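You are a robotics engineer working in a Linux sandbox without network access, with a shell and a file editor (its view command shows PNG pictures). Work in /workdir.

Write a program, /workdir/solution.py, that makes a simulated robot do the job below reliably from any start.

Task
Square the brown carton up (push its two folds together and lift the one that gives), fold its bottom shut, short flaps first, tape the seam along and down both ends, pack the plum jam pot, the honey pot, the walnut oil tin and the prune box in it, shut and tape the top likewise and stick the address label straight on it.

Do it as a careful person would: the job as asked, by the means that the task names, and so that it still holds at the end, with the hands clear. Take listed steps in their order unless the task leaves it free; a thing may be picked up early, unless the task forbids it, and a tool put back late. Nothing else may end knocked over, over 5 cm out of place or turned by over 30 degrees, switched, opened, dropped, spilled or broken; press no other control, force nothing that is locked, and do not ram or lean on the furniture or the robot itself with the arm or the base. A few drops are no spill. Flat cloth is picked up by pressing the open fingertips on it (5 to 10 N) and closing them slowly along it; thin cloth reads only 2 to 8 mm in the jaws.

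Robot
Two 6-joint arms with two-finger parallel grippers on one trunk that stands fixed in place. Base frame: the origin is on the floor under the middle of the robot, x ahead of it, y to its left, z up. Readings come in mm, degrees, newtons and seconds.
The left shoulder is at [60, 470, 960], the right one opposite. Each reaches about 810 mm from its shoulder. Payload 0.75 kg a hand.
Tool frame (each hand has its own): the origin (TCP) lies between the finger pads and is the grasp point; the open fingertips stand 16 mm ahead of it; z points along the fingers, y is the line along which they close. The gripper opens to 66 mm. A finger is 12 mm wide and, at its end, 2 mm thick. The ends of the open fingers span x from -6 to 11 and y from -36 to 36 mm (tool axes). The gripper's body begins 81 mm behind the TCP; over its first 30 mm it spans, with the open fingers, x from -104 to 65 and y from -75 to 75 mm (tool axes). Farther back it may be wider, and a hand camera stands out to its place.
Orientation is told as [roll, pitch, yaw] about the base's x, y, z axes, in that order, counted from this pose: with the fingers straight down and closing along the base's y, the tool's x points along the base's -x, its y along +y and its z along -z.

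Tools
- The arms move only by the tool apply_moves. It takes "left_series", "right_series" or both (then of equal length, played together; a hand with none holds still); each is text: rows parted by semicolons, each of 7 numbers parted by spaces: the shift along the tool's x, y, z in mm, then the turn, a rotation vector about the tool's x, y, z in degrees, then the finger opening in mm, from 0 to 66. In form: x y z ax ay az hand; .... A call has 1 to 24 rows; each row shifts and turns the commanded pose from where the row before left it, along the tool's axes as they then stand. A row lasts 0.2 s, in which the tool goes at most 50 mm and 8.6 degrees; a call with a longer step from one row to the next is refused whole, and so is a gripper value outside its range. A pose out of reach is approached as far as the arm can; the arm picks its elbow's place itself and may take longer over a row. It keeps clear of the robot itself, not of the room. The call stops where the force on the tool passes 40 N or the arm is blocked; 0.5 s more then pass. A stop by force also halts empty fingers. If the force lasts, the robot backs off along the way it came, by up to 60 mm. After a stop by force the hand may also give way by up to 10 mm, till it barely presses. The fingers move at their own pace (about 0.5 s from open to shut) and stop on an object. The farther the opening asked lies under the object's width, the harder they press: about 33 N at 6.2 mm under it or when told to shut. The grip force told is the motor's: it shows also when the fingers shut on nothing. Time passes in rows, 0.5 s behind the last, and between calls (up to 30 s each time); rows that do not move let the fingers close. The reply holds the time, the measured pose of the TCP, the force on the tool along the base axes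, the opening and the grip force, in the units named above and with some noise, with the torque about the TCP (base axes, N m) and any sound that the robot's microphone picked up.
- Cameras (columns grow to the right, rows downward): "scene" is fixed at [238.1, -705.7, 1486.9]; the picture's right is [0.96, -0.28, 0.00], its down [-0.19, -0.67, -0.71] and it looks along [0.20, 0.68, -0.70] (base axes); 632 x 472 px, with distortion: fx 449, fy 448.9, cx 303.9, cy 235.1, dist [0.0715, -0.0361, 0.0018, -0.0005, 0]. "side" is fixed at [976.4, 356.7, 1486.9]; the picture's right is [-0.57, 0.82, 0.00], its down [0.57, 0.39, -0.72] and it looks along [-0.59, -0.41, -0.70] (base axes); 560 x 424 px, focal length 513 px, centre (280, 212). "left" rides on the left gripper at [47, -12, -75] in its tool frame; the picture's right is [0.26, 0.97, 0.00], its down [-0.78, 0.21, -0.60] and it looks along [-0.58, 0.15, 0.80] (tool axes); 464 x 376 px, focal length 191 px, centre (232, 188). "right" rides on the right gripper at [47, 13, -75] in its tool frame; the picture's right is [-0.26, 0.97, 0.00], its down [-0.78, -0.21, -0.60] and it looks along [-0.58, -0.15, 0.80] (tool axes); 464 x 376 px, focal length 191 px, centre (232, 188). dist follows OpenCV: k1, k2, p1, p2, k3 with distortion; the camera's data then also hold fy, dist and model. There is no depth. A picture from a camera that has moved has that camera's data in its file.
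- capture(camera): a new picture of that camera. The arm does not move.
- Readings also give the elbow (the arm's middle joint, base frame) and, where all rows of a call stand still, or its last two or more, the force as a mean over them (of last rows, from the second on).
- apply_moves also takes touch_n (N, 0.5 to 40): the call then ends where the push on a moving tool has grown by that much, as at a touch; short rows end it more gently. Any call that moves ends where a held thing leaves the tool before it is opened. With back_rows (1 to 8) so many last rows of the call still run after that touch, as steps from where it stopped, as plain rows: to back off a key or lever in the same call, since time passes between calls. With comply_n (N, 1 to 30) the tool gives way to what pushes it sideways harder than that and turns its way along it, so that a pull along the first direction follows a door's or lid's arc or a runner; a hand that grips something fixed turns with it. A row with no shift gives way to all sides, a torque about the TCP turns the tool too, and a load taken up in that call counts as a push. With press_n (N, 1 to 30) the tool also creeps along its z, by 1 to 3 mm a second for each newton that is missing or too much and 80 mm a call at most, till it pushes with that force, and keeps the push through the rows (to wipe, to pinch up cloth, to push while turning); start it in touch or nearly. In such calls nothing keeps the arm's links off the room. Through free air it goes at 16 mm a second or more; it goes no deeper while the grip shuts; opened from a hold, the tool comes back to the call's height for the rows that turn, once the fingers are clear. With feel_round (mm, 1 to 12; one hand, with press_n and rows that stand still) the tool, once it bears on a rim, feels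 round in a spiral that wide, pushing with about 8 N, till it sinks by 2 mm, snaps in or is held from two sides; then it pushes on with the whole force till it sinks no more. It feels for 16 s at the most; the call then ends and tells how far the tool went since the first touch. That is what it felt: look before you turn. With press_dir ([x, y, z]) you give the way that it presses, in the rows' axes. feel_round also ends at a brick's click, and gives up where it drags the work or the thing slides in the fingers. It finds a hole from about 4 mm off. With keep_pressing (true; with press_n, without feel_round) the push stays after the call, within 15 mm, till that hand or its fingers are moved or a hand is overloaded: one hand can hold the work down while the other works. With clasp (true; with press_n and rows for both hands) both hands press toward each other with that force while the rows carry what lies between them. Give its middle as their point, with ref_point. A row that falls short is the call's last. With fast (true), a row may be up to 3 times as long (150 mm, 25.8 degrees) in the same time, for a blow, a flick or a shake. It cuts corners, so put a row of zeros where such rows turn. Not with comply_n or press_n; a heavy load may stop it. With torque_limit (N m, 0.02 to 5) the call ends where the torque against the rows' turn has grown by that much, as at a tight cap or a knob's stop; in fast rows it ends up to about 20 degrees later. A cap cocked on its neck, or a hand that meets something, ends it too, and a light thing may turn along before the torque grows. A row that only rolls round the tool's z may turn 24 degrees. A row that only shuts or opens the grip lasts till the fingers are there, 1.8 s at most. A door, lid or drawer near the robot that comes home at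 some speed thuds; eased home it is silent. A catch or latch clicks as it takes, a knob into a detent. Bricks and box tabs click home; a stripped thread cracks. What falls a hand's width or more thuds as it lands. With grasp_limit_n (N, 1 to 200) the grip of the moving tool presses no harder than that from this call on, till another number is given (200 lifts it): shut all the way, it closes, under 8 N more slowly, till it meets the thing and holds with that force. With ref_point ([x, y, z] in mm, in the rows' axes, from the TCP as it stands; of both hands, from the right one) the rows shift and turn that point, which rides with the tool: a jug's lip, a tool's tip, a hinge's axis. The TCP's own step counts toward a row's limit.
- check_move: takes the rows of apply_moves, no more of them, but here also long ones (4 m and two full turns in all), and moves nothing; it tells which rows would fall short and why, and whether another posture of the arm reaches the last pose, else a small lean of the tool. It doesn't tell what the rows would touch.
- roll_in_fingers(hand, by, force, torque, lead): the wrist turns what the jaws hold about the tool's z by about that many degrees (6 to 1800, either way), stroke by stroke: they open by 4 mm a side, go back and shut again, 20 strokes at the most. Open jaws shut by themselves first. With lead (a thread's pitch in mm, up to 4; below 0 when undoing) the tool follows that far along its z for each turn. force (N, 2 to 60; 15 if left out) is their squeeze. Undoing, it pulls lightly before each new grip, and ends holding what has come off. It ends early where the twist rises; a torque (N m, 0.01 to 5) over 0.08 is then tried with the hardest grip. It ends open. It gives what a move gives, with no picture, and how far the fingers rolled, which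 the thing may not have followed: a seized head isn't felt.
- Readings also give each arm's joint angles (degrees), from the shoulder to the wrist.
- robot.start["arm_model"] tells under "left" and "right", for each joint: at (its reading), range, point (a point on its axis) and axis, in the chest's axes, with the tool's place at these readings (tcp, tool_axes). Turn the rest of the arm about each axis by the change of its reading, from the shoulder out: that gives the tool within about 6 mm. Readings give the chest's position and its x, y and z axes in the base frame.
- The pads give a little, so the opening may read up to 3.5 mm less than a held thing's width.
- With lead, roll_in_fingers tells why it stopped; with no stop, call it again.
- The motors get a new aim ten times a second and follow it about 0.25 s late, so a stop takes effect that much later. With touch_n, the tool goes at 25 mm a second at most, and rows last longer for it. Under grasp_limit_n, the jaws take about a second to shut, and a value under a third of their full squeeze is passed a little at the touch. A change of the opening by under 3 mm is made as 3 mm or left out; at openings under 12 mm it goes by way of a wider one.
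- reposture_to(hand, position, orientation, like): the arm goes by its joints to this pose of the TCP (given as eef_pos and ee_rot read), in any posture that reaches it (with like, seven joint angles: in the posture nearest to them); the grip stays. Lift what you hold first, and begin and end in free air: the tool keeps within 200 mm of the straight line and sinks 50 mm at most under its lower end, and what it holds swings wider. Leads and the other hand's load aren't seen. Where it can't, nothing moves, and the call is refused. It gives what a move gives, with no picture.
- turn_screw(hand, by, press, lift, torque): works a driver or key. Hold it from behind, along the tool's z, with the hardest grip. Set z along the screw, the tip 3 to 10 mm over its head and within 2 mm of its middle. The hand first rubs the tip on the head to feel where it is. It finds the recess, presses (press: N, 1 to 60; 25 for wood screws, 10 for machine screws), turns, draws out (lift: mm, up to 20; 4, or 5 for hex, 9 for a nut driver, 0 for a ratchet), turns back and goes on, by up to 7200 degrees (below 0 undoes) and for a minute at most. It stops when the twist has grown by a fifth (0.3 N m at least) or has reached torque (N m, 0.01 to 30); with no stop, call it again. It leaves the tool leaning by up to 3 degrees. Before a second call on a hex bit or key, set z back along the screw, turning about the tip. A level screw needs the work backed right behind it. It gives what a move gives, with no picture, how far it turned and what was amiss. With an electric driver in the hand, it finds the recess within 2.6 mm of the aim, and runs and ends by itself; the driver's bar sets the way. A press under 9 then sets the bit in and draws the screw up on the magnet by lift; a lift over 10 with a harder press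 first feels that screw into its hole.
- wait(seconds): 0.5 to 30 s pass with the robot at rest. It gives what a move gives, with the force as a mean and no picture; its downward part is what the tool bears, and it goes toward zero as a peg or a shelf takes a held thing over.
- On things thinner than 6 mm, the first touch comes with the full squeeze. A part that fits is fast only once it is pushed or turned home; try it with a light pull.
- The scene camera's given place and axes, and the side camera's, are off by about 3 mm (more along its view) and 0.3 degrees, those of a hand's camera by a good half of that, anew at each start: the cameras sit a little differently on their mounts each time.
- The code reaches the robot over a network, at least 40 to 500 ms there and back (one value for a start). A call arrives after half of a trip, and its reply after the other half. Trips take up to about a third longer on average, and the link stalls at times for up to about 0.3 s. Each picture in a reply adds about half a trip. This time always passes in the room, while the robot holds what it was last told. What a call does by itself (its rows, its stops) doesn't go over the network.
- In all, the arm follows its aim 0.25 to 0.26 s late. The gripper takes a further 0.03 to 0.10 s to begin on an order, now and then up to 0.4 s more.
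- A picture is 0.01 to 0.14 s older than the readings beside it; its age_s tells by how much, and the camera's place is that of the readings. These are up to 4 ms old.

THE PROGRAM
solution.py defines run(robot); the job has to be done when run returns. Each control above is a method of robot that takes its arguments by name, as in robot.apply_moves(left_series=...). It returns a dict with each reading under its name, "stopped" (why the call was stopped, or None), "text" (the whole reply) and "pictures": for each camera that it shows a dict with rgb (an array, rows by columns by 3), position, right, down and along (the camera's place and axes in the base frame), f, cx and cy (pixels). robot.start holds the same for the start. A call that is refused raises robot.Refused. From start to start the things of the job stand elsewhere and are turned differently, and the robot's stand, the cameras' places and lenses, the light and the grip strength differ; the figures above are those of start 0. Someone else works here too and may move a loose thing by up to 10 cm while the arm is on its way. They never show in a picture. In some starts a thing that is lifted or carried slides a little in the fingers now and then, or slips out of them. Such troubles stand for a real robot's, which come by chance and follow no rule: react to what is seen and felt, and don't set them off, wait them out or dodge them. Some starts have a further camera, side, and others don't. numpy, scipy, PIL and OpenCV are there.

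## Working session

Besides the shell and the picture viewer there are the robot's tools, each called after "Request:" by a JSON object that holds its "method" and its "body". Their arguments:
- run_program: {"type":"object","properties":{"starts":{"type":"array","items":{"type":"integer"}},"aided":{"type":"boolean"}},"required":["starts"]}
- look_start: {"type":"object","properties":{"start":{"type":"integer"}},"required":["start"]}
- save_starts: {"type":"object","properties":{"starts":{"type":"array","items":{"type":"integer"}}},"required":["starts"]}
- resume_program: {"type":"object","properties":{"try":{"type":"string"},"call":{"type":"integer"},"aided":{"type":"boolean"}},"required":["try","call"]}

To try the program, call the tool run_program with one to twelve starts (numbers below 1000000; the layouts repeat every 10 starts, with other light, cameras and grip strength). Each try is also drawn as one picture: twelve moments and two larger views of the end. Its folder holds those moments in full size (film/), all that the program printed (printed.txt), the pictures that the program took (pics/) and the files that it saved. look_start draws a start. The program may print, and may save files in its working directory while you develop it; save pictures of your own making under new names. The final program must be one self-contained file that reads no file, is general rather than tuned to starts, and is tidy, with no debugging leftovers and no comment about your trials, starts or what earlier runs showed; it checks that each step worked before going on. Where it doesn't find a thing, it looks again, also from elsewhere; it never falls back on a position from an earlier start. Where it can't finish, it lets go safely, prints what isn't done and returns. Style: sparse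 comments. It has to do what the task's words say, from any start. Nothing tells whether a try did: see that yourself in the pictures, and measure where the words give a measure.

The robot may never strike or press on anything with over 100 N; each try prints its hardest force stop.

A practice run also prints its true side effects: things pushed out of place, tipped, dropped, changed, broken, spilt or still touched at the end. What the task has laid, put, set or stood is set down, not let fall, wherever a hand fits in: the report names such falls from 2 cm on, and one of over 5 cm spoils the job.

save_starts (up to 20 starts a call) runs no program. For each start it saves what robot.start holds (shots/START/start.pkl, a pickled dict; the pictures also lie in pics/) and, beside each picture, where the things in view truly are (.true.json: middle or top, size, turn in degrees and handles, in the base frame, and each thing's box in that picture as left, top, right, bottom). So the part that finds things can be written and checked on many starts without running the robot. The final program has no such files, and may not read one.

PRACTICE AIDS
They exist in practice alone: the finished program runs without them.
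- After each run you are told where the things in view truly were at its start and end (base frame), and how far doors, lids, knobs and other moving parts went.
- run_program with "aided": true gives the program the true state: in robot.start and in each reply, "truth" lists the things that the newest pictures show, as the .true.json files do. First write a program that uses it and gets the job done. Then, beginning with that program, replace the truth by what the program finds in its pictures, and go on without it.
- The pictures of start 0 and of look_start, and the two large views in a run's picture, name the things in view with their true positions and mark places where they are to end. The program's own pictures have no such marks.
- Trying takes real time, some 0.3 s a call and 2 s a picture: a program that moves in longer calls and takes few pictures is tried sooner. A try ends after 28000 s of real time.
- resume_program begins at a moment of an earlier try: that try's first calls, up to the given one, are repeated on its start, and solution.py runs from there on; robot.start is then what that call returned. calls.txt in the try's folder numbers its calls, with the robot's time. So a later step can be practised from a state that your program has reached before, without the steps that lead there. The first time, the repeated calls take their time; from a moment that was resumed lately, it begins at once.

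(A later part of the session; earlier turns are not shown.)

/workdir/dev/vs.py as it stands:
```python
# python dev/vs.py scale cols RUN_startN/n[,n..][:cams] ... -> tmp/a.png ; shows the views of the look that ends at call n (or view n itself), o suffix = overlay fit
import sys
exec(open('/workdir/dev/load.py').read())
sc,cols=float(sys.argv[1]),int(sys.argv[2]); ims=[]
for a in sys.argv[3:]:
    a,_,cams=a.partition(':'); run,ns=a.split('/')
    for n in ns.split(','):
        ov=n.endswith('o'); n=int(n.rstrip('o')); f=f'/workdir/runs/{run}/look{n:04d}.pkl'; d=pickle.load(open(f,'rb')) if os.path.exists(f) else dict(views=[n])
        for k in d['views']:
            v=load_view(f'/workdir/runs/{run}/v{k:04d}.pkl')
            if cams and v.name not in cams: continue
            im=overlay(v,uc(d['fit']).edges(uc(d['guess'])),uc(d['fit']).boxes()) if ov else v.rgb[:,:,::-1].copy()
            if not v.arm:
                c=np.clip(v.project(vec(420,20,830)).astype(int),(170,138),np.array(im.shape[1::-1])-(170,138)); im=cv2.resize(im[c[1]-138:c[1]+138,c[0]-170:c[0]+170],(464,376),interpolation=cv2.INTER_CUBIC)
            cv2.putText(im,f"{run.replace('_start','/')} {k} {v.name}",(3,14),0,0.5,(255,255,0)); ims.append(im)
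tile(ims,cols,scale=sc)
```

```bash
cd /workdir && sed -n '/take_gun/,/MARK 3/p' runs/093_start303/dev.txt | grep -v "^      " | cut -c1-200; ls runs/093_start303 | grep -E "^(v04[01]|look04[01])" | tr '\n' ' '
```

```text
MARK - take_gun 320
S325 find:131 tape gun [631.5  63.9 769. ] 90 err[1.4, -0.5, 0.0] yaw0.4
S332 close_in:145 tape gun [631.3  63.4 769. ] 89 err[1.2, -1.0, 0.0] yaw-0.1
   grip338 take_gun:72 l w22.9
MARK - run_tape 340
H345 tape_near_end:103 [181.9  32.4  -2.5] g-41.5 w21.6 roller[-149.4   -6.2  -40. ] TRUE [181.2  34.   -2.2] [  1.8 -41.5  -1. ] roller[-147.1   -6.9  -39. ]
  >> 350 None ['heard: rip']
  >> 352 None ['heard: rip']
  >> 354 None ['heard: rip']
  >> 355 None ['heard: rip']
H358 tape_near_end:108 [184.3  32.8   1.3] g-42.0 w21.8 roller[-111.3    3.    11. ] TRUE [183.   34.1  -3.3] [ 10.1 -43.2  -1.5] roller[-118.6  -10.8   10.7]
  >> 363 None ['heard: rip']
H365 tape_near_end:111 [184.6  32.6  -0. ] g-41.0 w21.6 roller[-71.5   0.4  13.7] TRUE [183.2  33.9  -2.5] [  3.7 -42.1  -0.6] roller[-72.8  -7.3  14.7]
  >> 367 None ['heard: rip']
  >> 368 None ['heard: rip']
  >> 369 None ['heard: rip']
  >> 370 None ['heard: rip']
  >> 371 None ['heard: rip']
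  >> 372 None ['heard: rip']
   grip373 approach:110 r w0.0
L377 tape_far_end:117 q0.59 n42 err[2.9, 3.7, 0.2] yaw-0.9 tilt0 sh0.1  worst6 
H379 tape_far_end:118 [184.5  32.   -1.7] g-41.0 w21.6 roller[79.9 -1.9 13.3] TRUE [183.3  34.4  -2.7] [  1.9 -41.3   0.8] roller[78.  -4.5 14.6]
  >> 383 None ['heard: rip']
  >> 389 None ['heard: rip']
  >> 390 None ['heard: rip']
  >> 392 None ['heard: rip']
H395 tape_far_end:124 [185.6  30.6  -3.6] g-39.9 w23.5 roller[104.4   5.3 -32.3] TRUE [185.1  32.9  -3.7] [ -0.9 -39.4  -7.4] roller[121.2   6.  -51.8]
  >> 396 None ['heard: snap']
MARK - return_gun 397
H399 return_gun:136 [185.5  31.8  -1.2] g-40.7 w23.3 roller[177.2  -0.2  57.8] TRUE [184.7  33.   -3. ] [ -1.3 -39.7  -7.3] roller[197.2   0.4  43.7]
S409 return_gun:144 tape gun [628.3  60.6 769. ] 94 err[1.9, -2.2, 0.0] yaw0.2
L418 come_to_ends:59 q0.68 n107 err[-0.6, 2.8, 0.1] yaw-0.0 tilt0 sh-0.7  worst4 
TAPED418 False [[0.76], [0.8], [0.81], [], [0.79, 0.8]]
MARK - press_seam 419
L424 press_seam:162 q0.63 n121 err[-0.5, 2.0, 0.2] yaw0.2 tilt0 sh-0.6  worst4 
MARK - take_gun 430
S433 find:131 tape gun [628.2  61.7 769. ] 94 err[1.8, -1.1, 0.0] yaw0.8
S436 close_in:145 tape gun [626.8  61.6 769. ] 93 err[0.4, -1.2, 0.0] yaw-0.2
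   grip442 take_gun:72 l w23.3
MARK - run_tape 443
H448 tape_near_end:103 [179.9  32.6  -3.5] g-43.1 w21.6 roller[-149.   -13.   -38.8] TRUE [177.9  33.2  -2.4] [ -6.5 -41.6   2.3] roller[-148.    -3.4  -36.8]
  >> 453 None ['heard: rip']
  >> 456 None ['heard: rip']
  >> 458 None ['heard: rip']
  >> 459 None ['heard: rip']
H462 tape_near_end:108 [182.2  32.5   0.3] g-43.2 w22.1 roller[-113.7    3.8    8.8] TRUE [181.6  33.3  -3. ] [  2.1 -42.8   2.5] roller[-122.5    1.5    6.8]
  >> 467 None ['heard: rip']
H469 tape_near_end:111 [182.1  32.2  -1.4] g-42.5 w21.6 roller[-71.2   0.7  14.2] TRUE [181.2  33.7  -4. ] [  3.9 -43.4  -0.8] roller[-72.6  -6.8  14.7]
  >> 471 None ['heard: rip']
  >> 472 None ['heard: rip']
  >> 473 None ['heard: rip']
  >> 474 None ['heard: rip']
  >> 475 None ['heard: rip, rip']
  >> 476 None ['heard: rip']
   grip477 approach:110 r w0.0
L484 tape_far_end:117 q0.58 n43 err[2.4, 4.2, 0.2] yaw-0.1 tilt0 sh-0.5  worst6 
H486 tape_far_end:118 [182.8  32.   -3.3] g-42.4 w21.6 roller[83.2 -3.2 13.5] TRUE [181.8  33.9  -4.1] [ -0.4 -42.8   1.5] roller[81.7 -4.7 14.6]
  >> 490 None ['heard: rip']
  >> 496 None ['heard: rip']
  >> 497 None ['heard: rip']
  >> 499 None ['heard: rip']
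H502 tape_far_end:124 [183.4  30.5  -4.7] g-41.2 w23.5 roller[105.    5.9 -33. ] TRUE [183.1  32.8  -4.5] [ -1.1 -40.5  -7.7] roller[122.4   6.9 -52.9]
  >> 503 None ['heard: snap']
MARK - return_gun 504
H506 return_gun:136 [183.7  31.9  -3.3] g-42.2 w23.3 roller[175.9  -1.3  55.2] TRUE [182.1  32.9  -4.1] [ -0.7 -40.5  -7.4] roller[195.9   1.9  42.1]
S516 return_gun:144 tape gun [627.5  62.2 769. ] 94 err[0.1, -1.6, 0.0] yaw0.0
L525 come_to_ends:59 q0.67 n101 err[-0.8, 2.7, 0.1] yaw0.1 tilt0 sh-0.8  worst4 
TAPED525 True [[0.76], [0.8], [0.81], [0.63], [0.78, 0.8]]
MARK 3 tape the bottom real2018 cpu46 526
MARK - take_gun 809
S814 find:131 tape gun [626.8  63.  769. ] 94 err[-0.6, -0.9, 0.0] yaw0.0
S819 close_in:145 tape gun [628.2  62.6 769. ] 93 err[0.7, -1.3, 0.0] yaw-0.5
   grip823 take_gun:72 l w22.5
MARK - run_tape 824
H830 tape_near_end:103 [182.6  32.4   2.9] g-44.4 w21.6 roller[-149.3   -9.   -43.2] TRUE [180.6  33.7   3.3] [ -4.4 -43.9   1.9] roller[-148.9   -4.4  -41.4]
  >> 835 None ['heard: rip']
  >> 838 None ['heard: rip']
  >> 840 None ['heard: rip']
  >> 841 None ['heard: rip']
H844 tape_near_end:108 [185.3  33.2   4.4] g-45.0 w22.3 roller[-110.6    2.2    8.6] TRUE [183.9  33.3   4.7] [  0.1 -45.2   4.1] roller[-122.6    3.     7. ]
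  >> 849 None ['heard: rip']
H851 tape_near_end:111 [185.5  33.2   6.8] g-44.7 w21.8 roller[-72.8   3.8  13.7] TRUE [184.8  32.9   4.6] [  0.3 -45.1   1. ] roller[-76.6   0.4  13.8]
  >> 853 None ['heard: rip']
  >> 854 None ['heard: rip']
  >> 855 None ['heard: rip']
  >> 856 None ['heard: rip']
  >> 857 None ['heard: rip']
  >> 858 None ['heard: rip']
   grip859 approach:110 r w0.0
L863 tape_far_end:117 q0.63 n40 err[0.2, 1.8, 0.2] yaw-0.4 tilt0 sh-0.7  worst3 
H865 tape_far_end:118 [185.9  32.9   3.7] g-43.1 w21.8 roller[83.3  1.2 12. ] TRUE [184.   33.3   3.6] [  0.9 -44.7   1.4] roller[79.4 -4.4 14.6]
  >> 870 None ['heard: rip']
  >> 875 None ['heard: rip']
  >> 877 None ['heard: rip']
  >> 878 None ['heard: rip']
  >> 879 None ['heard: snap, rip']
H881 tape_far_end:124 [186.8  32.    3.5] g-45.1 w23.3 roller[110.4  -3.3 -33.8] TRUE [187.3  33.5   3.6] [ -2.3 -45.   -6.6] roller[125.5  -2.2 -52.4]
  >> 882 None ['heard: snap']
MARK - return_gun 883
H885 return_gun:136 [186.6  31.2   3.6] g-45.7 w23.1 roller[176.    0.8  57.7] TRUE [185.5  32.5   4.1] [ -1.2 -45.   -6.5] roller[194.3   2.6  45.2]
S894 return_gun:144 tape gun [615.4  61.3 769. ] 93 err[2.0, -2.0, 0.0] yaw0.4
L902 come_to_ends:59 q0.74 n119 err[-1.3, -0.4, 0.3] yaw-0.2 tilt0 sh-1.0  worst3 
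TAPED902 True [[0.78, 0.77, 0.43], [0.77, 0.74], [0.79, 0.69], [0.58], [0.81, 0.79]]
MARK 7 tape the top real3094 cpu66 903
S907 find:131 label [ 411.3 -345.1  815. ] -1 err[2.4, -1.0, 0.0] yaw-0.0
S912 close_in:145 label [ 409.7 -344.   815. ] -1 err[0.8, 0.2, 0.0] yaw0.0
   grip919 take_label:44 r w3.8
L926 bring_label:53 q0.65 n71 err[-2.2, -0.4, 0.2] yaw-0.2 tilt0 sh-0.2  worst3 
LABEL926 (array([-1.2,  0.9,  0. ]), np.float64(0.2))
   MOVED 951 address label [410.0, 14.0, 932.0] [414.0, 13.0, 845.0] 0
L954 check_label:77 q0.59 n83 err[0.4, 2.0, 0.2] yaw0.3 tilt0 sh-0.1  worst3 
MARK 8 stick the label on real3266 cpu67 955
look0418.pkl v0409.pkl v0416.pkl v0417.pkl v0418.pkl 
```

```bash
cd /workdir && python dev/vs.py 1.0 3 093_start303/418,525 093_start300/413 && sed -n '1,135p' src/j_turn.py
```

```text
TURNING_PLACES = [Pose((x, y, TABLE), rot_z(turn)) for turn in (66, 64) for x in (415, 424, 433) for y in (-25, -18, -32, -39, -46)]
ROLLING_AXIS = Pose((420, -25, 925), rot_z(85))
CLASP_HEIGHT = 20.0
CLASP_TILT = 36.0  # steep enough for the hands to clear the goods and the robot's platform


class Turning:
    """Moving the carton between both hands' fingertips. Tilted fingers may slip, so in the air they are level."""

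    @property
    def footing(self):
        return Pose((*self.carton.pose.p[:2], TABLE), self.top.R)

    def clasping(self, place, roll, tilt, out=0.0, force=12.0):
        """Waypoints of both hands on the end walls of the carton, rolled by this much from bottom up."""
        frame = place @ Pose(R=rot_x(180 - roll))
        height = CLASP_HEIGHT - 10 * np.sign(tilt) * (1 - cosd(tilt))  # the hand pivots on the finger that touches
        waypoints = {}
        for arm, sign in zip(self.arms, (1, -1)):
            tip = frame @ vec(sign * (113.5 + 10 * sind(abs(tilt)) + out), 0, height)
            pose = at_tip(tip, frame.R @ axes(vec(-sign * cosd(tilt), 0, sind(tilt)), y=-Z))
            waypoints[arm] = arm.within_reach(pose, 572, Z, tip), 16, -sign * force * frame.R[:, 0]
        return waypoints

    def upright(self, end, place, up, tilt, *rest):
        """Such waypoints for the carton on, or this far over, a place on the table."""
        middle = place + (HEIGHT / 2 + (2 if end == TOP else FLAP) + up) * Z
        return self.clasping(middle, 90 + 90 * end, -end * tilt, *rest)

    def together(self, steps):
        return {arm: [step[arm] for step in steps] for arm in self.arms}

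    def bear(self, steps, speed=14.0, **options):
        """Moves the clasping hands in one go, aimed ahead by their present lag."""
        lags = {arm: arm.lag for arm in self.arms}
        self.follow({arm: [(pose + lags[arm], *rest) for pose, *rest in route] for arm, route in self.together(steps).items()},
                    speed=speed, **options)
        for arm in self.arms:
            arm.lag = lags[arm]
        return norm(self.left.pose @ TIP - self.right.pose @ TIP) > 210

    def turning_place(self):
        """Where the nearly level hands keep clear of the goods and the label's feeder."""
        others = [box for name, boxes in self.things.items() if name != 'carton' for box in boxes]
        hands = lambda place: [pose @ hand_points(16) for end in (BOTTOM, TOP) for pose, *_ in self.upright(end, place, -3, 12).values()]
        easy = lambda place: any(self.left.margin(q) > 3 for q in self.left.solutions(self.upright(TOP, place, -3, 14)[self.left][0]))
        return max(TURNING_PLACES, key=lambda place: (easy(place), min(14, distance(np.vstack(hands(place)), others).min())))

    def turning(self, place):
        """Waypoints that drag the carton to this place, that roll it over, and that lower it."""
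        return ([self.upright(BOTTOM, place, 1, tilt) for tilt in (CLASP_TILT, 10)],
                [self.clasping(ROLLING_AXIS - ROLLING_AXIS.R @ rot_x(180 - roll) @ (CLASP_HEIGHT * Z), roll, 0) for roll in range(0, 181, 15)],
                [self.upright(TOP, place, *each) for each in ((60, 6), (25, 13), (8, 14))])

    def come_to_ends(self):
        """Brings the hands to both ends of the carton, in postures that suit the way ahead."""
        way = sum(self.turning(self.turning_place()), []) if self.end == BOTTOM else [self.upright(TOP, STATIONS[TOP], 0, CLASP_TILT)]
        first = lambda: self.upright(self.end, self.footing, 38, CLASP_TILT, 40)
        self.come_to(lambda: {arm: (16, [step[arm][0] for step in (first(), *way)]) for arm in (self.right, self.left)})

    def clasp(self):
        self.come_to_ends()
        here = lambda up, *rest: self.upright(self.end, self.footing, up, CLASP_TILT, *rest)
        self.lead(self.together([here(10, 16, 0)]), speed=15)
        self.settle({arm: pose for arm, (pose, *_) in here(0, 8).items()}, tolerance=2.5)
        self.lead(self.together([here(0, 0, 2), here(0)]))
        return here(-3 * self.end)

    def unclasp(self, place, tilt):
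        self.bear([self.upright(self.end, place, -3, tilt, 0, 0), self.upright(self.end, place, 0, tilt, 18, 0)], speed=6)
        self.bear([self.upright(self.end, place, 55, max(tilt, 30), 55, 0)])

    def moved_to(self, place):
        return self.carton.but(place @ self.footing.inv @ self.carton.pose)

    def slide(self, place):
        """Draws the carton along by the right hand's long flap if that stands out, or else between both hands."""
        side = self.long_flaps[self.right]
        if self.fold_of(side) < -20:
            grasp = lambda carton: carton.grasp(side, self.end, -62, 44, -1, -28)
            self.take_flap(self.right, grasp)
            self.lead({self.right: [grasp(self.moved_to(each)) for each in dense([self.footing, place], 25)[1:] + [place]]})
            self.let_go(self.right)
        else:
            self.bear([self.clasp(), self.upright(self.end, place, -3 * self.end, CLASP_TILT)])
            self.unclasp(place, CLASP_TILT)

    def centre(self, place=None):
        """Brings the carton to a place, as a rule its station, unless it is there."""
        place = place or STATIONS[self.end]
        for _ in range(2):
            if not self.footing.is_near(place, 16, 7):
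                self.slide(place)
                if not self.look(self.moved_to(place)):
                    self.look_again(self.carton)

    def roll_over(self):
        """One go at turning the carton from bottom up to top up. Returns whether the hands have kept it."""
        place = self.turning_place()
        drag, rolling, lowering = self.turning(place)
        turned = self.carton.but(place @ Pose((HEIGHT / 2 + 2) * Z), folds={(side, TOP): 0.0 for side in LONG + SHORT})
        held = self.bear([self.clasp(), *drag])
        self.look(self.moved_to(place))
        if not (held and self.footing.is_near(place, 15, 8)):
            self.unclasp(place, 10)
            self.look_again(self.carton)
            return False
        if not (self.bear(rolling[:1]) and self.bear(rolling[1:]) and self.bear(lowering)):
            for arm in self.arms:
                self.back_off(arm)
            self.look_again(self.carton, turned)
            return False
        self.bear([self.upright(TOP, place, -3, 14)], speed=6, rest=1)
        self.assume(turned)
        self.bear([self.upright(TOP, each, -3, CLASP_TILT) for each in (place, STATIONS[TOP])])
        self.unclasp(STATIONS[TOP], CLASP_TILT)
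        if not self.look(self.moved_to(STATIONS[TOP])):
            self.look_again(self.carton)
        return True

    def turn_over(self):
        persist(lambda: self.roll_over() or self.end == TOP, 'the carton slips out of the hands')
```

View /workdir/tmp/a.png

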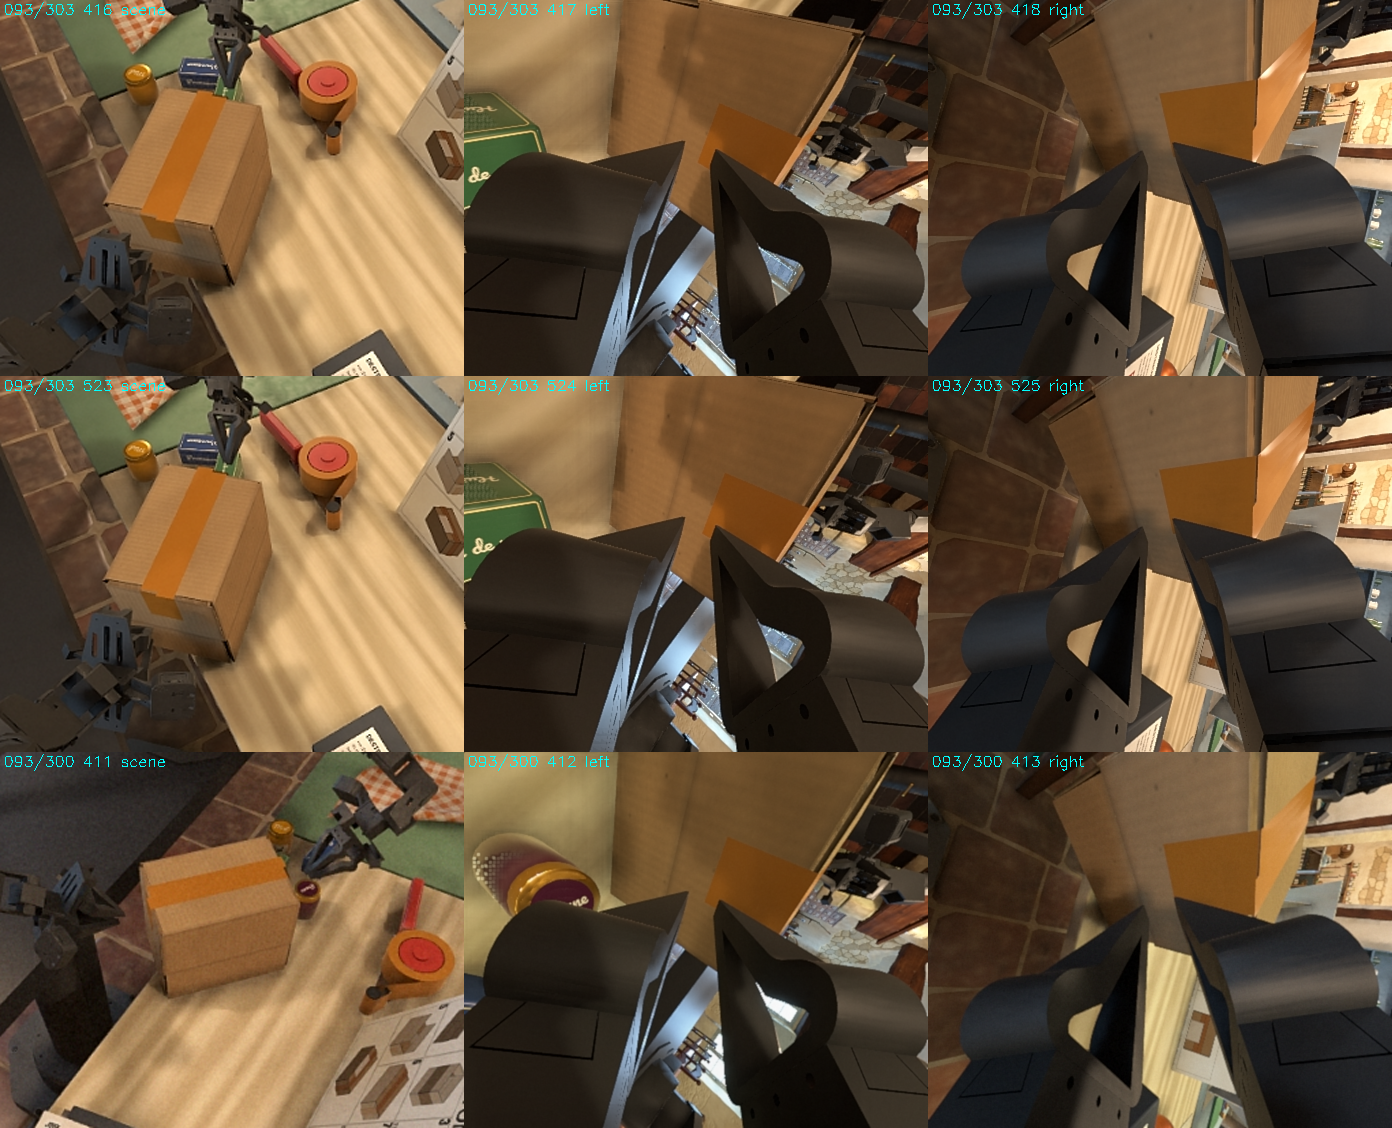

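```bash
cd /workdir && grep -hE "^L[0-9]+ (hold_seam|fold_first_flap|fold_second_flap)" runs/093_start30[01368]/dev.txt runs/093_start317/dev.txt | awk '{print $2,$3,$4}' | sort | awk '{a[$1]=a[$1]" "$2"("$3")"} END{for(k in a) print k,a[k]}' | sort; cat src/e_travel.py
```

```text
fold_first_flap:112  q0.49(n63) q0.55(n47) q0.55(n56) q0.55(n60) q0.57(n67) q0.59(n72) q0.60(n85) q0.60(n92) q0.63(n61) q0.64(n77) q0.65(n85)
fold_first_flap:116  q0.35/0.35(n21) q0.45/0.45(n36) q0.46(n33) q0.47(n34) q0.50(n36) q0.53(n41) q0.54(n39) q0.55(n30) q0.55(n53) q0.55(n63) q0.56(n51)
fold_first_flap:122  q0.51(n70) q0.55(n85) q0.56(n59) q0.56(n72) q0.56(n82) q0.57(n77) q0.57(n79) q0.59(n82) q0.62(n101) q0.63(n114) q0.63(n73)
fold_second_flap:131  q0.32/0.32(n36) q0.33/0.33(n34) q0.42/0.42(n45) q0.48(n53) q0.49(n58) q0.50(n41) q0.53(n74) q0.53(n77) q0.55(n59) q0.56(n89) q0.57(n73) q0.58(n83)
hold_seam:144  q0.52(n63) q0.53(n89) q0.56(n98) q0.57(n75) q0.59(n64) q0.59(n85) q0.61(n105) q0.61(n74) q0.61(n87) q0.63(n98)
FURNITURE = [(Pose((800, 0, TABLE - 30)), vec(510, 1000, 30)),  # the table
             (Pose((-100, 0, 813)), vec(280, 700, 30)),  # the robot's platform
             (Pose((640, -170, TABLE), rot_y(20)) @ Pose((100, 0, 200)), vec(100, 240, 220))]  # the back of the bench
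PARKING = {'left': at_tip(vec(340, 260, 1020), slanted(-50, -60)), 'right': at_tip(vec(440, -190, 1010), slanted(100, -45))}


def distance(points, boxes):
    """How far each point is from the nearest box."""
    return np.min([norm(np.maximum(np.abs(frame.inv @ points) - half, 0)) for frame, half in boxes], axis=0)


class Traveller(Body):
    """Finds free ways for the arms among the known things."""

    def __init__(self, robot):
        super().__init__(robot)
        self.things = {}

    def clearance(self, arm, joints):
        """Distance from the arm, at each of these postures, to the things and to the other arm."""
        other = self.right if arm is self.left else self.left
        centres, radii = other.shell(other.aim_q, other.grip)
        shells = [arm.shell(q, arm.grip) for q in joints]
        points, own = np.array([shell[0] for shell in shells]), shells[0][1]
        gaps = np.array([(cdist(each, centres) - radii).min(1) for each in points])
        return (np.minimum(gaps, distance(points, FURNITURE + self.boxes)) - own).min(1)

    @property
    def boxes(self):
        return sum(self.things.values(), [])

    def room(self, arm, pose, lift=0):
        """Distance from the things to the hand, at this pose and as it rises from there."""
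        points = pose @ np.vstack([hand_points(arm.grip), arm.load])
        return distance(points + np.linspace(0 * Z, lift * Z, lift // 15 + 1)[:, None], self.boxes).min()

    def roomy(self, arm, poses, enough, lift=0, elbow=46):
        """Those of the poses within easy reach that leave the hand enough room, or else the most."""
        poses = [pose for pose in poses if any(q[2] > elbow and arm.margin(q) > 4 for q in arm.solutions(pose))]
        require(poses, f'the {arm.name} hand cannot reach so far')
        rooms = [min(enough, self.room(arm, pose, lift)) for pose in poses]
        return [pose for pose, room in zip(poses, rooms) if room > max(rooms) - 1.5]

    def find_way(self, arm, goal, room):
        """Corners of a short way by the joints that keeps this much room, or less only near its ends."""
        ends, random = np.array([arm.aim_q, goal]), np.random.default_rng(0)
        tight = self.clearance(arm, ends)

        def free(joints):
            wanted = np.minimum(room, (tight + cdist(joints[:, :3], ends[:, :3])).min(1) - 2)
            return self.clearance(arm, joints) >= wanted

        def passable(a, b):
            joints = np.linspace(a, b, int(np.abs((b - a) / (1.5, 1.5, 2, 5, 5, 10)).max()) + 2)
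            return all(free(joints[k::4]).all() for k in (2, 0, 1, 3) if k < len(joints))

        if passable(*ends):
            return [goal]
        retreats = [arm.joints_for(arm.pose_at(q).ahead(-back) + up * Z, q)
                    for q in ends for back, up in ((50, 0), (0, 60), (50, 100), (120, 0), (0, 180))]
        strewn = ends[0] + random.random((150, 1)) * (goal - ends[0]) + vec(0, -20, 0, 0, 0, 0) + random.normal(size=(150, 6)) * 22
        strewn[:, 4] = np.sign(goal[4]) * np.maximum(np.abs(strewn[:, 4]), 12)
        corners = np.array([q for q in [*retreats, *strewn] if q is not None and arm.margin(q) > 3 and q[2] > 52])
        corners = np.vstack([ends, corners[free(corners)]])
        weighted = corners * (1, 1, 0.7, 0.4, 0.4, 0.2)
        costs, checked = cdist(weighted, weighted) ** 1.2 + 25, set()
        for _ in range(250):
            before = dijkstra(costs, indices=1, return_predecessors=True)[1]
            if before[0] < 0:
                break
            way = [0]
            while way[-1] != 1:
                way.append(before[way[-1]])
            for leg in zip(way, way[1:]):
                if leg not in checked and not passable(*corners[list(leg)]):
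                    costs[leg] = costs[leg[::-1]] = 0
                    break
                checked.add(leg)
            else:
                return list(corners[way[1:]])
        return None

    def travel(self, arm, *routes, wrist=0):
        """Goes to the start of whichever route of poses suits the arm best, and returns that route."""
        options = []
        for route in routes:
            poses = dense(route if isinstance(route, list) else [route])
            for q in arm.solutions(poses[0]):
                path = arm.track(poses, q)
                if path and wrist * q[4] >= 0:
                    ease = min(20, min(map(arm.margin, path))) + min(20, min(abs(each[4]) for each in path))
                    options.append((ease - norm(q - arm.aim_q) / 60 - 3 * (q[4] * arm.aim_q[4] < 0), q, route))
        for room, (_, q, route) in itertools.product((40, 22), sorted(options, key=lambda option: -option[0])):
            way = self.find_way(arm, q, room)
            if way:
                if not all(self.swing(arm, corner) for corner in way):
                    raise Failure(f'the {arm.name} arm was stopped on its way')
                if arm.adrift:
                    with contextlib.suppress(Failure):
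                        self.reposture(arm, q)
                return route
        raise Failure(f'the {arm.name} arm finds no way to {np.round(poses[0].p)}')

    def park(self, arm):
        self.travel(arm, PARKING[arm.name])

    def approach(self, arm, grip, *routes):
        """Travels with the fingers set to this opening."""
        if grip < arm.grip:
            self.set_grip(arm, grip)
        arm.grip = grip
        return self.travel(arm, *routes)
```

```bash
cd /workdir && cat dev/x93.py; cat dev/load.py; cat src/m_job.py
```

```text
exec(open('/workdir/dev/load.py').read())
class Clumsy(Watch):
    plan=None
    def move(s,arm,route,**k):
        caller=sys._getframe(1).f_code.co_name
        if s.plan and caller==s.plan[0] and isinstance(route,list) and len(route)>s.plan[1]+1:
            n=s.plan[1]; s.plan=None; print('INJECT',s.n,caller); super().move(arm,route[:n],**k); s.set_grip(arm,45); super().move(arm,arm.aim.ahead(-45),speed=45); s.set_grip(arm,0); return False
        return super().move(arm,route,**k)
    def roomy(s,arm,poses,*a,**k):
        if s.plan and s.plan[0]=='return_gun'==sys._getframe(1).f_code.co_name:
            s.plan=None; print('INJECT',s.n,'return'); poses=[p+vec(-25,-35,0) for p in poses]
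        return super().roomy(arm,poses,*a,**k)
def run(robot):
    n=int(os.getcwd().split('start')[-1]) if 'start' in os.getcwd() else -1
    Clumsy.blind=n in (300,301,303,306,308,317)
    Clumsy.plan={302:('stand_up',2),305:('stand_up',6),304:('take_gun',2),309:('return_gun',0)}.get(n)
    main(robot,cls=Clumsy)
import glob as _g
for _f in sorted(_g.glob('/workdir/src/*.py')): exec(compile(open(_f).read(),_f,'exec'))
import pickle,os,json,time,sys
from scipy.optimize import least_squares
np.set_printoptions(precision=1,suppress=True,linewidth=200)
def fake_body(n):
    class R: start=pickle.load(open(f'/workdir/shots/{n}/start.pkl','rb'))
    return Body(R)
def set_cal(arms,values):
    for arm,own in zip(arms,values.reshape(2,18)):
        arm.offsets, arm.mount = own[:6], Pose.small(own[12:]); arm.base = Pose(arm.shoulder) @ Pose.small(own[6:12]) @ Pose(-arm.shoulder); arm.pose=arm.pose_at(arm.q)
def ortho(v,z,x0,x1,y0,y1,s,grid=50):
    xs=np.arange(x1,x0,-1/s); ys=np.arange(y1,y0,-1/s)
    P=np.stack([*np.meshgrid(xs,ys,indexing='ij'),np.full((len(xs),len(ys)),z)],-1); uv=v.project(P).astype(np.float32)
    im=cv2.remap(v.rgb[:,:,::-1].copy(),uv[...,0],uv[...,1],cv2.INTER_CUBIC)
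    if grid:
        for x in range(int(np.ceil(x0/grid)*grid),int(x1),grid):
            cv2.line(im,(0,int((x1-x)*s)),(im.shape[1],int((x1-x)*s)),(255,255,0),1); cv2.putText(im,str(x),(2,int((x1-x)*s)-2),0,0.4,(255,255,255))
        for y in range(int(np.ceil(y0/grid)*grid),int(y1),grid):
            cv2.line(im,(int((y1-y)*s),0),(int((y1-y)*s),im.shape[0]),(255,255,0),1); cv2.putText(im,str(y),(int((y1-y)*s)+2,12),0,0.4,(255,255,255))
    return im
def tile(ims,cols,path='/workdir/tmp/a.png',scale=1):
    h=max(i.shape[0] for i in ims); w=max(i.shape[1] for i in ims)
    ims=[cv2.copyMakeBorder(i,0,h-i.shape[0],0,w-i.shape[1],0) for i in ims]; ims+=[np.zeros_like(ims[0])]*(-len(ims)%cols)
    im=np.vstack([np.hstack(ims[i:i+cols]) for i in range(0,len(ims),cols)])
    cv2.imwrite(path,cv2.resize(im,None,fx=scale,fy=scale,interpolation=cv2.INTER_AREA if scale<1 else cv2.INTER_CUBIC))
def load_view(path):
    d=pickle.load(open(path,'rb')); v=View.__new__(View); v.__dict__.update(d); v.pose=Pose(*d['pose']); v.arm=d['arm']; v.name=v.arm or ('scene' if v.rgb.shape[1]>600 else 'side')
    if 'free' in d: v.image=np.dstack([cv2.GaussianBlur(v.rgb,(0,0),0.6),cv2.imdecode(d['free'],0)])
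    return v
class DevMixin:
    """call counting, marks, truth, saved views"""
    n=0; truth={}
    def call(s,control,**k):
        r=super().call(control,**k); s.n+=1; s.last=r; s.last_control=control
        if r.get('truth'): s.truth={t['name'].replace('brown carton','c'):t for t in r['truth']}
        if control!='capture':
            for a in s.arms: a.force=np.array(r.get(a.name+'_mean force',r[a.name+'_contact_force']))
            pickle.dump((s.n,r['t'],bool(r.get('stopped')),[(a.q,a.aim_q,a.force,np.array(r.get(a.name+'_torque',[0,0,0])),a.width) for a in s.arms]),open('log.pkl','ab'))
            extra=[l for l in r['text'].split('\n') if l.strip() and not l.startswith(('t:','left_','right_','chest')) and 'joints allow' not in l and 'stops so far' not in l]
            if extra or r.get('stopped'): print('  >>',s.n,str(r.get('stopped'))[:70],[e[:110] for e in extra if not e.startswith('stopped')])
        return r
    def mark(s,tag=''):
        if s.last_control=='capture': s.call('wait',seconds=0.5)
        def flat(o):
            if isinstance(o,Pose): return ('#P',o.p,o.R)
            if isinstance(o,Arm): return ('#A',o.name)
            if isinstance(o,Thing): return ('#K',*next((n,i) for n in THINGS for i,k in enumerate(GOODS.get(n,[THINGS[n]])) if k is o))
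            if isinstance(o,dict): return {flat(k):flat(v) for k,v in o.items()}
            if isinstance(o,list): return [flat(v) for v in o]
            if type(o).__name__ in globals() and hasattr(o,'__dict__') and not isinstance(o,type): return ('#O',type(o).__name__,flat(o.__dict__))
            if isinstance(o,tuple): return ('#T',tuple(flat(v) for v in o))
            return o
        st=flat({k:v for k,v in s.__dict__.items() if k not in('robot','last','arms','left','right','pictures') and k[0]!='_'}); arms=[flat(a.__dict__) for a in s.arms]
        pickle.dump((st,arms),open(f'state_{s.n}.pkl','wb')); print('MARK',tag,s.n)
    @classmethod
    def resume(cls,robot,run,n):
        s=cls.__new__(cls); st,arms=pickle.load(open(f'/workdir/runs/{run}/state_{n}.pkl','rb'))
        s.arms=[Arm.__new__(Arm),Arm.__new__(Arm)]; s.left,s.right=s.arms
        def un(o):
            if isinstance(o,tuple):
                if o[0]=='#P': return Pose(o[1],o[2])
                if o[0]=='#K': return GOODS.get(o[1],[THINGS[o[1]]])[o[2]]
                if o[0]=='#A': return s.arms[o[1]=='right']
                if o[0]=='#T': return tuple(un(v) for v in o[1])
                if o[0]=='#O': x=globals()[o[1]].__new__(globals()[o[1]]); x.__dict__.update(un(o[2])); return x
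            if isinstance(o,dict): return {un(k):un(v) for k,v in o.items()}
            if isinstance(o,list): return [un(v) for v in o]
            return o
        for a,d in zip(s.arms,arms): a.__dict__.update(un(d))
        s.__dict__.update(un(st)); s.robot=robot
        for a in s.arms:
            if not hasattr(a,'sent'): a.sent=a.aim_nominal; a.push=np.zeros(3); a.push_at=TIP
            if not hasattr(a,'lag'): a.lag=np.zeros(3)
            if not hasattr(a,'slip'): a.slip=np.zeros(6)
            if not hasattr(a,'load'): a.load=np.zeros((0,3))
            if not hasattr(a,'adrift'): a.adrift=False
        if not hasattr(s,'kinds'): s.kinds=dict(THINGS); s.contents=[]
        if not hasattr(s,'things'): s.things={'goods':[(Pose((450,310,770)),vec(130,100,32))],'gun':[(Pose((677,211,769)),vec(63,154,29))],'feeder':[(Pose((445,-340,778)),vec(80,60,38))]}
        if robot is not None: s.last=robot.start
        return s
    def pic(s,cam,tag=None):
        name=cam if isinstance(cam,str) else cam.name
        return s.view(name)
    def keep(s,v,tag=None):
        pickle.dump(dict(free=cv2.imencode('.png',v.image[...,3])[1],q=getattr(v,'q',None),on_tool=v.arm and (v.on_tool.p,v.on_tool.R),qs=[a.q for a in s.arms],rgb=v.rgb,lens=v.lens,dist=v.dist,pose=(v.pose.p,v.pose.R),arm=v.arm and v.arm.name,truth=s.truth,tools=[(a.pose.p,a.pose.R,a.width) for a in s.arms]),open(f'v{s.n:04d}{"_"+tag if tag else ""}.pkl','wb'))
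    def show(s,tag='',*names):
        o=[''.join(w[0] for w in n.split()[1:])+f"={t['now']:.0f}" for n,t in s.truth.items() if 'now' in t]
        c=s.truth.get('c'); print(tag,s.n,(c['centre'],c['yaw'],c['tilt']) if c else '',' '.join(o),*[(t['centre'],t['yaw'],t['tilt']) for n,t in s.truth.items() if any(k in n for k in names)])
    def snap(s,tag='',guess=None,cams=('scene',)):
        t={}
        for c in cams: s.pic(c); t.update(s.truth)
        s.truth=t
        if type(s.robot).__name__=='Fake': s.c=guess or s.c; s.things['carton']=s.c.boxes(); return s.c
        s.c=true_carton(t,guess or s.c); s.things['carton']=s.c.boxes(); print(tag,s.n,desc(s.c)); return s.c
    def st(s,a,tag=''): print(' ',tag,a.name[0],a.pose.p,'e',a.pose.p-a.aim.p,'de',to_rotvec(a.pose.R@a.aim.R.T),'f',a.force,'w',a.width,'q',a.q.round().astype(int))
    def goto(s,a,pose,flip=False):
        q=[q for q in a.solutions(pose) if (q[4]<0)==flip]
        if not q: raise Failure(f'no posture {pose.p}')
        s.swing(a,q[0])
class Dev(DevMixin,Traveller):
    @classmethod
    def fresh(cls,robot,n):
        s=cls(robot); set_cal(s.arms,pickle.load(open(f'/workdir/dev/cal{n}.pkl','rb')))
        dx,dy,dw={3:(2,-6,-0.6),14:(5.5,0.5,0.3)}[n]; g=(Pose((473+dx,-40+dy,0),rot_z(dw))@Pose((-473,40,0))).inv
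        for a in s.arms: a.base=g@a.base; a.pose=a.pose_at(a.q)
        return s
def tip(p,R): return Pose.placing(TIP,np.asarray(p,float),R)
def cam_aim(a,pos,target,down):
    cam=Pose(vec(47,-12,-75),axes(vec(-.58,.15,.8),x=vec(.26,.97,0))) if a.name=='left' else Pose(vec(47,13,-75),axes(vec(-.58,-.15,.8),x=vec(-.26,.97,0)))
    return Pose(pos,axes(np.asarray(target,float)-pos,y=np.asarray(down,float)))@cam.inv
def gunpose(p,az,beta):
    t=heading(az); return Pose(p,np.column_stack([cosd(beta)*t+sind(beta)*Z,-sind(beta)*t+cosd(beta)*Z,np.cross(t,Z)]))
def look_pose(a,pos,target,down=Z,off=18):
    P=cam_aim(a,pos,target,down); right=unit(np.cross(down,np.asarray(target,float)-pos))
    return P.turned(-off*right,np.asarray(pos,float))
def rate(a,poses):
    o=[]
    for q in a.solutions(poses[0]):
        p=a.track(dense(poses),q)
        if p is not None: o.append((round(min(a.margin(x) for x in p)),round(min(abs(x[4]) for x in p)),bool(q[4]<0),p))
    return o
def gap(a,qa,ga,c,qc,gc):
    from scipy.spatial.distance import cdist
    (A,ra),(B,rb)=a.shell(qa,ga),c.shell(qc,gc); return (cdist(A,B)-ra[:,None]-rb).min()
def read_log(run):
    o=[]; f=open(_g.glob(f'/workdir/runs/{run}*/log.pkl')[0],'rb')
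    while True:
        try: o.append(pickle.load(f))
        except EOFError: return o
def jac(a,q):
    P=a.nominal(q); J=[]
    for e in np.eye(6):
        Q=a.nominal(q+0.01*e); J.append(np.r_[(Q.p-P.p)/1000/np.radians(0.01),to_rotvec(Q.R@P.R.T)/0.01])
    return np.array(J).T
def true_carton(truth,guess):
    """fit the model to the listed parts"""
    obs=[]; folds=dict(guess.folds); sh=guess.shear
    for n,t in truth.items():
        w=n.split()
        if w[0]!='c' or len(w)==2: continue
        if len(w)==1: obs.append((lambda c:c.wall('front').p,t['centre']))
        elif w[2]=='wall': obs.append((lambda c,s=w[1]:c.wall(s).p,t['centre'])); sh=t['now'] if w[1]!='back' else 180-t['now']
        else:
            e=TOP if w[2]=='top' else BOTTOM; folds[w[1],e]=t['now']
            obs.append((lambda c,s=w[1],e=e:c.hinge(s,e).p,t['pivot'])); obs.append((lambda c,s=w[1],e=e:c.flap(s,e)@vec(0,0,38),t['centre']))
    mk=lambda x:Carton(guess.pose@Pose.small(x),sh,folds)
    r=least_squares(lambda x:np.concatenate([f(mk(x))-p for f,p in obs]+[1e-3*x]),np.zeros(6))
    if np.abs(r.fun).max()>2.5: print('  truth fit',np.abs(r.fun).max().round(1))
    return mk(r.x)
def desc(c):
    P=c.pose; return f"p{P.p} az{P.yaw:.1f} up{P.R[:,2].round(2).tolist()} sh{c.shear:.0f} "+' '.join(f"{s[0]}{'t' if e>0 else 'b'}={v:.0f}" for (s,e),v in c.folds.items() if abs(v)>2)
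def lying(x,y,yaw=0,shear=2): 
    c=Carton(Pose(R=axes(X,x=Y)),shear); return c.but(Pose((x,y,742),rot_z(yaw))@Pose(-c.wall('front').p)@c.pose)
def upright(x,y,az,shear=90,folds=None,end=BOTTOM,gap=0): return Carton(Pose((x,y,0),rot_z(az)@rot_x(180*(end==BOTTOM))),shear,folds).resting(gap)
GUNPTS=np.vstack([block((-12,170),(0,30),(-29,29),step=25),block((174,294),(23,43),(-20,20),step=25)]+[vec(103,60,0)+50*heading(a)+Z*z for a in range(0,360,30) for z in (-25,25)])
def true_gun(t,guess):
    t=t['red tape gun']
    def f(x):
        G=guess@Pose.small(x); r=[G@vec(140,50.5,0)-t['centre'],(np.degrees(np.arccos(np.clip(-G.R[2,2],-1,1)))-t['tilt'])*np.ones(1),1e-2*x]
        if abs(G.R[2,0])<0.93: r.append(cosd(np.degrees(np.arcsin(G.R[2,0])))*wrap(G.yaw-180-t['yaw'])*np.ones(1))
        else: r.append(np.zeros(1))
        if 'handles' in t: r.append(G@vec(234,33.5,0)-t['handles'][0])
        return np.concatenate(r)
    return guess@Pose.small(least_squares(f,np.zeros(6)).x)

def load_survey(run):
    """body with calibration, live views, merged truth"""
    n=int(run.split('start')[1]); b=fake_body(n if n<20 else 0); vs=[]; T={}
    set_cal(b.arms,pickle.load(open(f'/workdir/runs/{run}/cal.pkl','rb')))
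    for p in sorted(_g.glob(f'/workdir/runs/{run}/v*.pkl')):
        d=pickle.load(open(p,'rb')); v=View.__new__(View); v.rgb,v.lens,v.dist=d['rgb'],d['lens'],d['dist']; v.arm={'left':b.left,'right':b.right}.get(d['arm']); v.tag=p[:-4].split('_')[-1]; v.truth=d['truth']
        v.name=d['arm'] or ('scene' if v.rgb.shape[1]>600 else 'side'); v.qs=d['qs']; v.widths=[t[2] for t in d['tools']]
        if v.arm: v.q=d['q']; v.on_tool=Pose(*d['on_tool'])
        else: v.told=Pose(*d['pose'])
        v.locate(); vs.append(v); T.update(d['truth'])
    return b,vs,T
def prep(b,v):
    for a,q,w in zip(b.arms,v.qs,v.widths): a.q=q; a.pose=a.pose_at(q); a.width=w
    v.blot_out([p for a in b.arms for p in a.bodies(a is v.arm)])
def overlay(v,edges,boxes=(),scale=1):
    im=cv2.resize(v.rgb[:,:,::-1].copy(),None,fx=scale,fy=scale,interpolation=cv2.INTER_CUBIC); ok=~hidden(edges[:,0],v.pose.p,boxes)&(v.sample(v.image,edges[None,:,0])[0,:,3]>0)
    for m,t,_ in edges[ok]:
        a,c=((v.project(np.array([m-0.6*t,m+0.6*t]))+0.5)*scale-0.5)*16
        if min(a.min(),c.min())>-5000: cv2.line(im,tuple(a.astype(int)),tuple(c.astype(int)),(255,255,0),1,cv2.LINE_AA,4)
    return im
exec(compile(open('/workdir/dev/job.py').read(),'/workdir/dev/job.py','exec'))
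class Job(Squaring, Shutting, Taping, Turning, Packing, Labelling, Sight):
    def steps(self):
        return [('find the things', self.survey), ('square the carton up', self.square_up),
                ('shut the bottom', self.shut), ('tape the bottom', self.tape), ('turn the carton over', self.turn_over),
                ('pack the goods', self.pack_all), ('shut the top', self.shut), ('tape the top', self.tape),
                ('stick the label on', self.label)]

    def set_down(self, arm):
        """Lowers what the hand carries till it bears on something."""
        while len(arm.load) and (arm.pose @ arm.load)[:, 2].min() > TABLE + 3 and arm.pose.p[2] < arm.aim.p[2] + 8:
            require(self.move(arm, arm.aim - 8 * Z), 'the hand is blocked')

    def clear_hands(self):
        """Lets go of what the fingers still hold or press and takes the hands away."""
        for arm in self.arms:
            with contextlib.suppress(Failure):
                self.set_down(arm)
            with contextlib.suppress(Failure):
                self.move(arm, (arm.aim, max(arm.grip, min(OPEN, arm.width + 14)), 0 * Z), rest=3)
                arm.unload()
                self.back_off(arm)


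def run(robot):
    job = Job(robot)
    steps = job.steps()
    for number, (_, step) in enumerate(steps):
        try:
            step()
        except Exception as failure:
            job.clear_hands()
            print(f'Stopped because {failure}. Not done:', '; '.join(name for name, _ in steps[number:]))
            return
    job.clear_hands()
    print('The carton is packed, taped and labelled.')
```

```bash
cd /workdir && grep -n "def back_off" -A8 src/*.py; cat src/l_label.py; sed -n '/def stand_up/,$p' src/g_square.py
```

```text
src/b_arm.py:326:    def back_off(self, arm):
src/b_arm.py-327-        """Takes a hand up and off what it touches, by the first way that the arm can follow."""
src/b_arm.py-328-        for back, up in ((50, 70), (20, 70), (60, 30), (0, 50), (50, 0)):
src/b_arm.py-329-            route = [arm.aim + min(up, 25) * Z, arm.aim.ahead(-back) + up * Z]
src/b_arm.py-330-            if arm.track(dense([arm.aim, *route]), arm.aim_q):
src/b_arm.py-331-                return self.move(arm, [(route[0], arm.grip, 0 * Z), route[1]], speed=15)
src/b_arm.py-332-        return self.press({arm: 0 * Z})
src/b_arm.py-333-
src/b_arm.py-334-    def swing(self, arm, goal):
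PINCH = -43.0  # where along the label the fingertips hold it


def held_label(root, values):
    """The outline of a label that droops from the fingers, turned and shifted in them."""
    turn, bend, curl, along, across = values
    flat = THINGS['label'].edges
    flat = placed(Pose(R=rot_z(turn)) @ Pose((along - PINCH, across, 0)), flat[flat[:, 0, 0] > PINCH + 8])
    reach, side, _ = flat[:, 0].T
    edges = np.array([piece @ rot_y(bend + curl * x / 100).T for piece, x in zip(flat, reach)])
    chord = bend + curl * reach / 200
    edges[:, 0] = np.c_[reach * cosd(chord), side, -reach * sind(chord)]
    return placed(root, edges), []


class Labelling:
    @property
    def label_place(self):
        return self.top @ Pose((0, -32, 1))

    def pinching(self, label, along, up, slope):
        """Pose of the right hand at the near end of a label, fingers over and under it."""
        return label @ at_tip(vec(along, 0, up), axes(heading(0, -slope), y=Z))

    def at_feeder(self, label, along, up):
        """Such a pose, steeper where the hand would meet the robot's platform."""
        return self.pinching(label, along, up, np.interp((label @ (along * X))[0], (334, 350), (45, 30)))

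    def dabbing(self, along, up, across=0):
        return self.label_place @ at_tip(vec(along, across, up), slanted(-110, -45))

    def take_label(self):
        right = self.right
        right.grip = 24
        self.find('label')
        route = lambda label: [self.at_feeder(label, *each) for each in ((-72, 60), (-68, 0), (PINCH, 0), (-50, 110))]
        self.close_in(right, 'label', lambda label: [route(label)], wrist=-1)
        label = self.note('label', self.places['label'])
        at = lambda along, up: self.at_feeder(label, along, up)
        self.lead({right: [at(-70, 40), at(-68, 20), at(-66, 0)]})
        self.settle({right: at(-62, 0)})
        self.lead({right: at(-52, 0)})
        self.settle({right: at(PINCH, 0)}, tolerance=2)
        self.set_grip(right, 0)
        self.move(right, [at(-45, 10), at(-48, 25), at(-50, 50), at(-50, 110)], speed=8)

    def bring_label(self):
        """Holds the label over the carton. Returns how it lies in the fingers, or None if it is not there."""
        right = self.right
        right.load = block((-38, 38), (-40, 0), (16, 110))
        self.travel(right, [self.pinching(self.label_place, *each) for each in ((-40, 110, 10), (-40, 60, 10), (PINCH, 3, 26))], wrist=-1)
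        right.unload()
        self.come_to(lambda: {self.left: (30, [self.dabbing(60, 110, 90), self.dabbing(35, 0)])})
        root = right.pose @ Pose(TIP, axes(Y, x=Z))
        match = Match(self.pictures, lambda values: held_label(root, values), (5, 8, 12, 3, 2), 'white')
        turn, _, _, along, across = match.fit(itertools.product((0, -14, 14), (3,), (20, 45))).values
        return Pose(PINCH * X, rot_z(turn)) @ Pose((along - PINCH, across, 0)) if match.quality > 0.45 else None

    def lay_label(self, offset):
        """The label's far half is laid on the carton and pressed on before the fingers let go of its near end."""
        left, right, dab = self.left, self.right, self.dabbing
        at = lambda *place: self.pinching(self.label_place @ offset.inv, *place)
        self.lead({right: [at(*each) for each in ((-40, 70, 10), (-40, 50, 10), (-41, 35, 12), (-42, 20, 18), (-43, 8, 24), (-43, 5, 25))]}, rest=1)
        self.lead({left: [dab(45, 50, 20), dab(35, 20), (dab(35, 2), 30, -3 * Z)]})
        self.press({left: -8 * Z}, rest=1)
        self.move(right, (right.aim + 5 * Z, 14), rest=2)
        self.move(right, [at(-62, 12, 25), at(-80, 25, 25)], speed=5, rest=1)
        self.move(right, at(-130, 80, 25))
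        for along in (10, -15, -45, 50):
            self.move(left, [(left.aim + 20 * Z, 30, 0 * Z), dab(along, 18)])
            self.move(left, (dab(along, 0), 30, -8 * Z), rest=1)
        self.move(left, [(left.aim + 30 * Z, 30, 0 * Z), dab(0, 120, 40)])

    def check_label(self):
        for attempt in range(3):
            picture = self.peer(self.left, self.label_place.p, 220, attempt)
            self.look()
            match = THINGS['label'].refine([picture, *self.pictures], self.label_place + Z, (0, -15, 15), rise=2)
            if match.good:
                return require(match.pose.gap(self.label_place)[1] < 6, 'the label is stuck on askew')
        raise Failure('the label is not to be seen on the carton')

    def label(self):
        for _ in range(3):
            self.take_label()
            offset = self.bring_label()
            if offset or not self.spot('label', self.views() + [self.peer(self.right, self.places['label'].p)]):
                break
        self.lay_label(offset or self.bring_label() or Pose())
        self.check_label()
    def stand_up(self):
        """Lifts the sleeve by its flap and stands it on its top flaps. Returns whether it stands."""
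        right, place, crease = self.right, SQUEEZING_PLACE, self.crease
        start, way = self.carton, []
        for share in np.linspace(0, 1, 13):
            tip, turn = 74 * share, (place.yaw - start.pose.yaw) * np.clip((share - 0.2) / 0.7, 0, 1)
            pose = Pose(start.pose.p + share * (place.p - start.pose.p), rot_z(turn) @ rot_y(tip) @ start.pose.R)
            way.append(start.but(pose, folds={BACK: -50 + 9 * (cosd(tip) - 1.4 * sind(tip))}).resting(18))
        self.move(right, [self.by_back_flap(carton) for carton in way], speed=15, rest=1)
        for fold in (-42, -32):
            if self.holds_card(right):
                self.settle({right: self.by_back_flap(self.standing(place, start.shear, fold))}, tolerance=3, tries=2)
        stood = self.standing(place, start.shear + 4, -32)
        if not self.holds_card(right):
            self.let_go(right)
            self.look_again(stood, *self.fallen(crease))
        elif not self.look(stood):
            self.look_again(stood)
        return self.carton.pose.R[2, 2] < -0.9

    def carry(self, cartons, push=0.0, **options):
        """Moves both hands, on the long bottom flaps, through these states of the carton."""
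        effort = lambda carton: push * max(0, carton.shear - 70) / 70 * carton.pose.R @ heading(90 - carton.shear)
        self.lead({self.left: [(self.by_front_flap(carton), 0, -effort(carton)) for carton in cartons],
                   self.right: [(self.by_back_flap(carton), 0, effort(carton)) for carton in cartons]}, speed=10, **options)

    def squeeze(self, peak):
        """Pushes the folds on past square, so that the creases spring back to it."""
        sheared = lambda shear: self.standing(SQUEEZING_PLACE, shear, -30, -22, 3)
        self.carry([sheared(shear) for shear in np.arange(peak, self.carton.shear, -10)[::-1]] + [sheared(peak)], 6)
        self.look(sheared(peak))
        self.carry([sheared(shear) for shear in (125, 110, 98, 90, 90)])

    def make_square(self, peak):
        for arm, grasp, grip in ((self.right, self.by_back_flap, 36), (self.left, self.onto_front_flap, 50)):
            if not self.holds_card(arm):
                self.take_flap(arm, grasp, grip)
        self.squeeze(peak)
        self.carry([self.standing(SQUEEZING_PLACE, 90, fold, fold, 1) for fold in (-45, -60, -75, -75, -55, -40)])
        self.carry([self.standing(place, 90, -38, -38, 4) for place in dense([SQUEEZING_PLACE, STATIONS[BOTTOM]], 30)[1:]]
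                   + [self.standing(STATIONS[BOTTOM], 90, -38, -38)] * 2)
        self.let_go(*self.arms)
        square = self.standing(STATIONS[BOTTOM], 88, -38, -38)
        if not self.look(square):
            self.look_again(square, square.but(shear=70))
        return self.carton.shear > 83

    def square_up(self):
        persist(self.raise_flap, 'the flap does not stay up', 2)
        persist(lambda: self.open_sleeve() and self.stand_up(), 'the carton does not open and stand up')
        require(any(self.make_square(peak) for peak in (142, 150)), 'the carton does not stay square')
```

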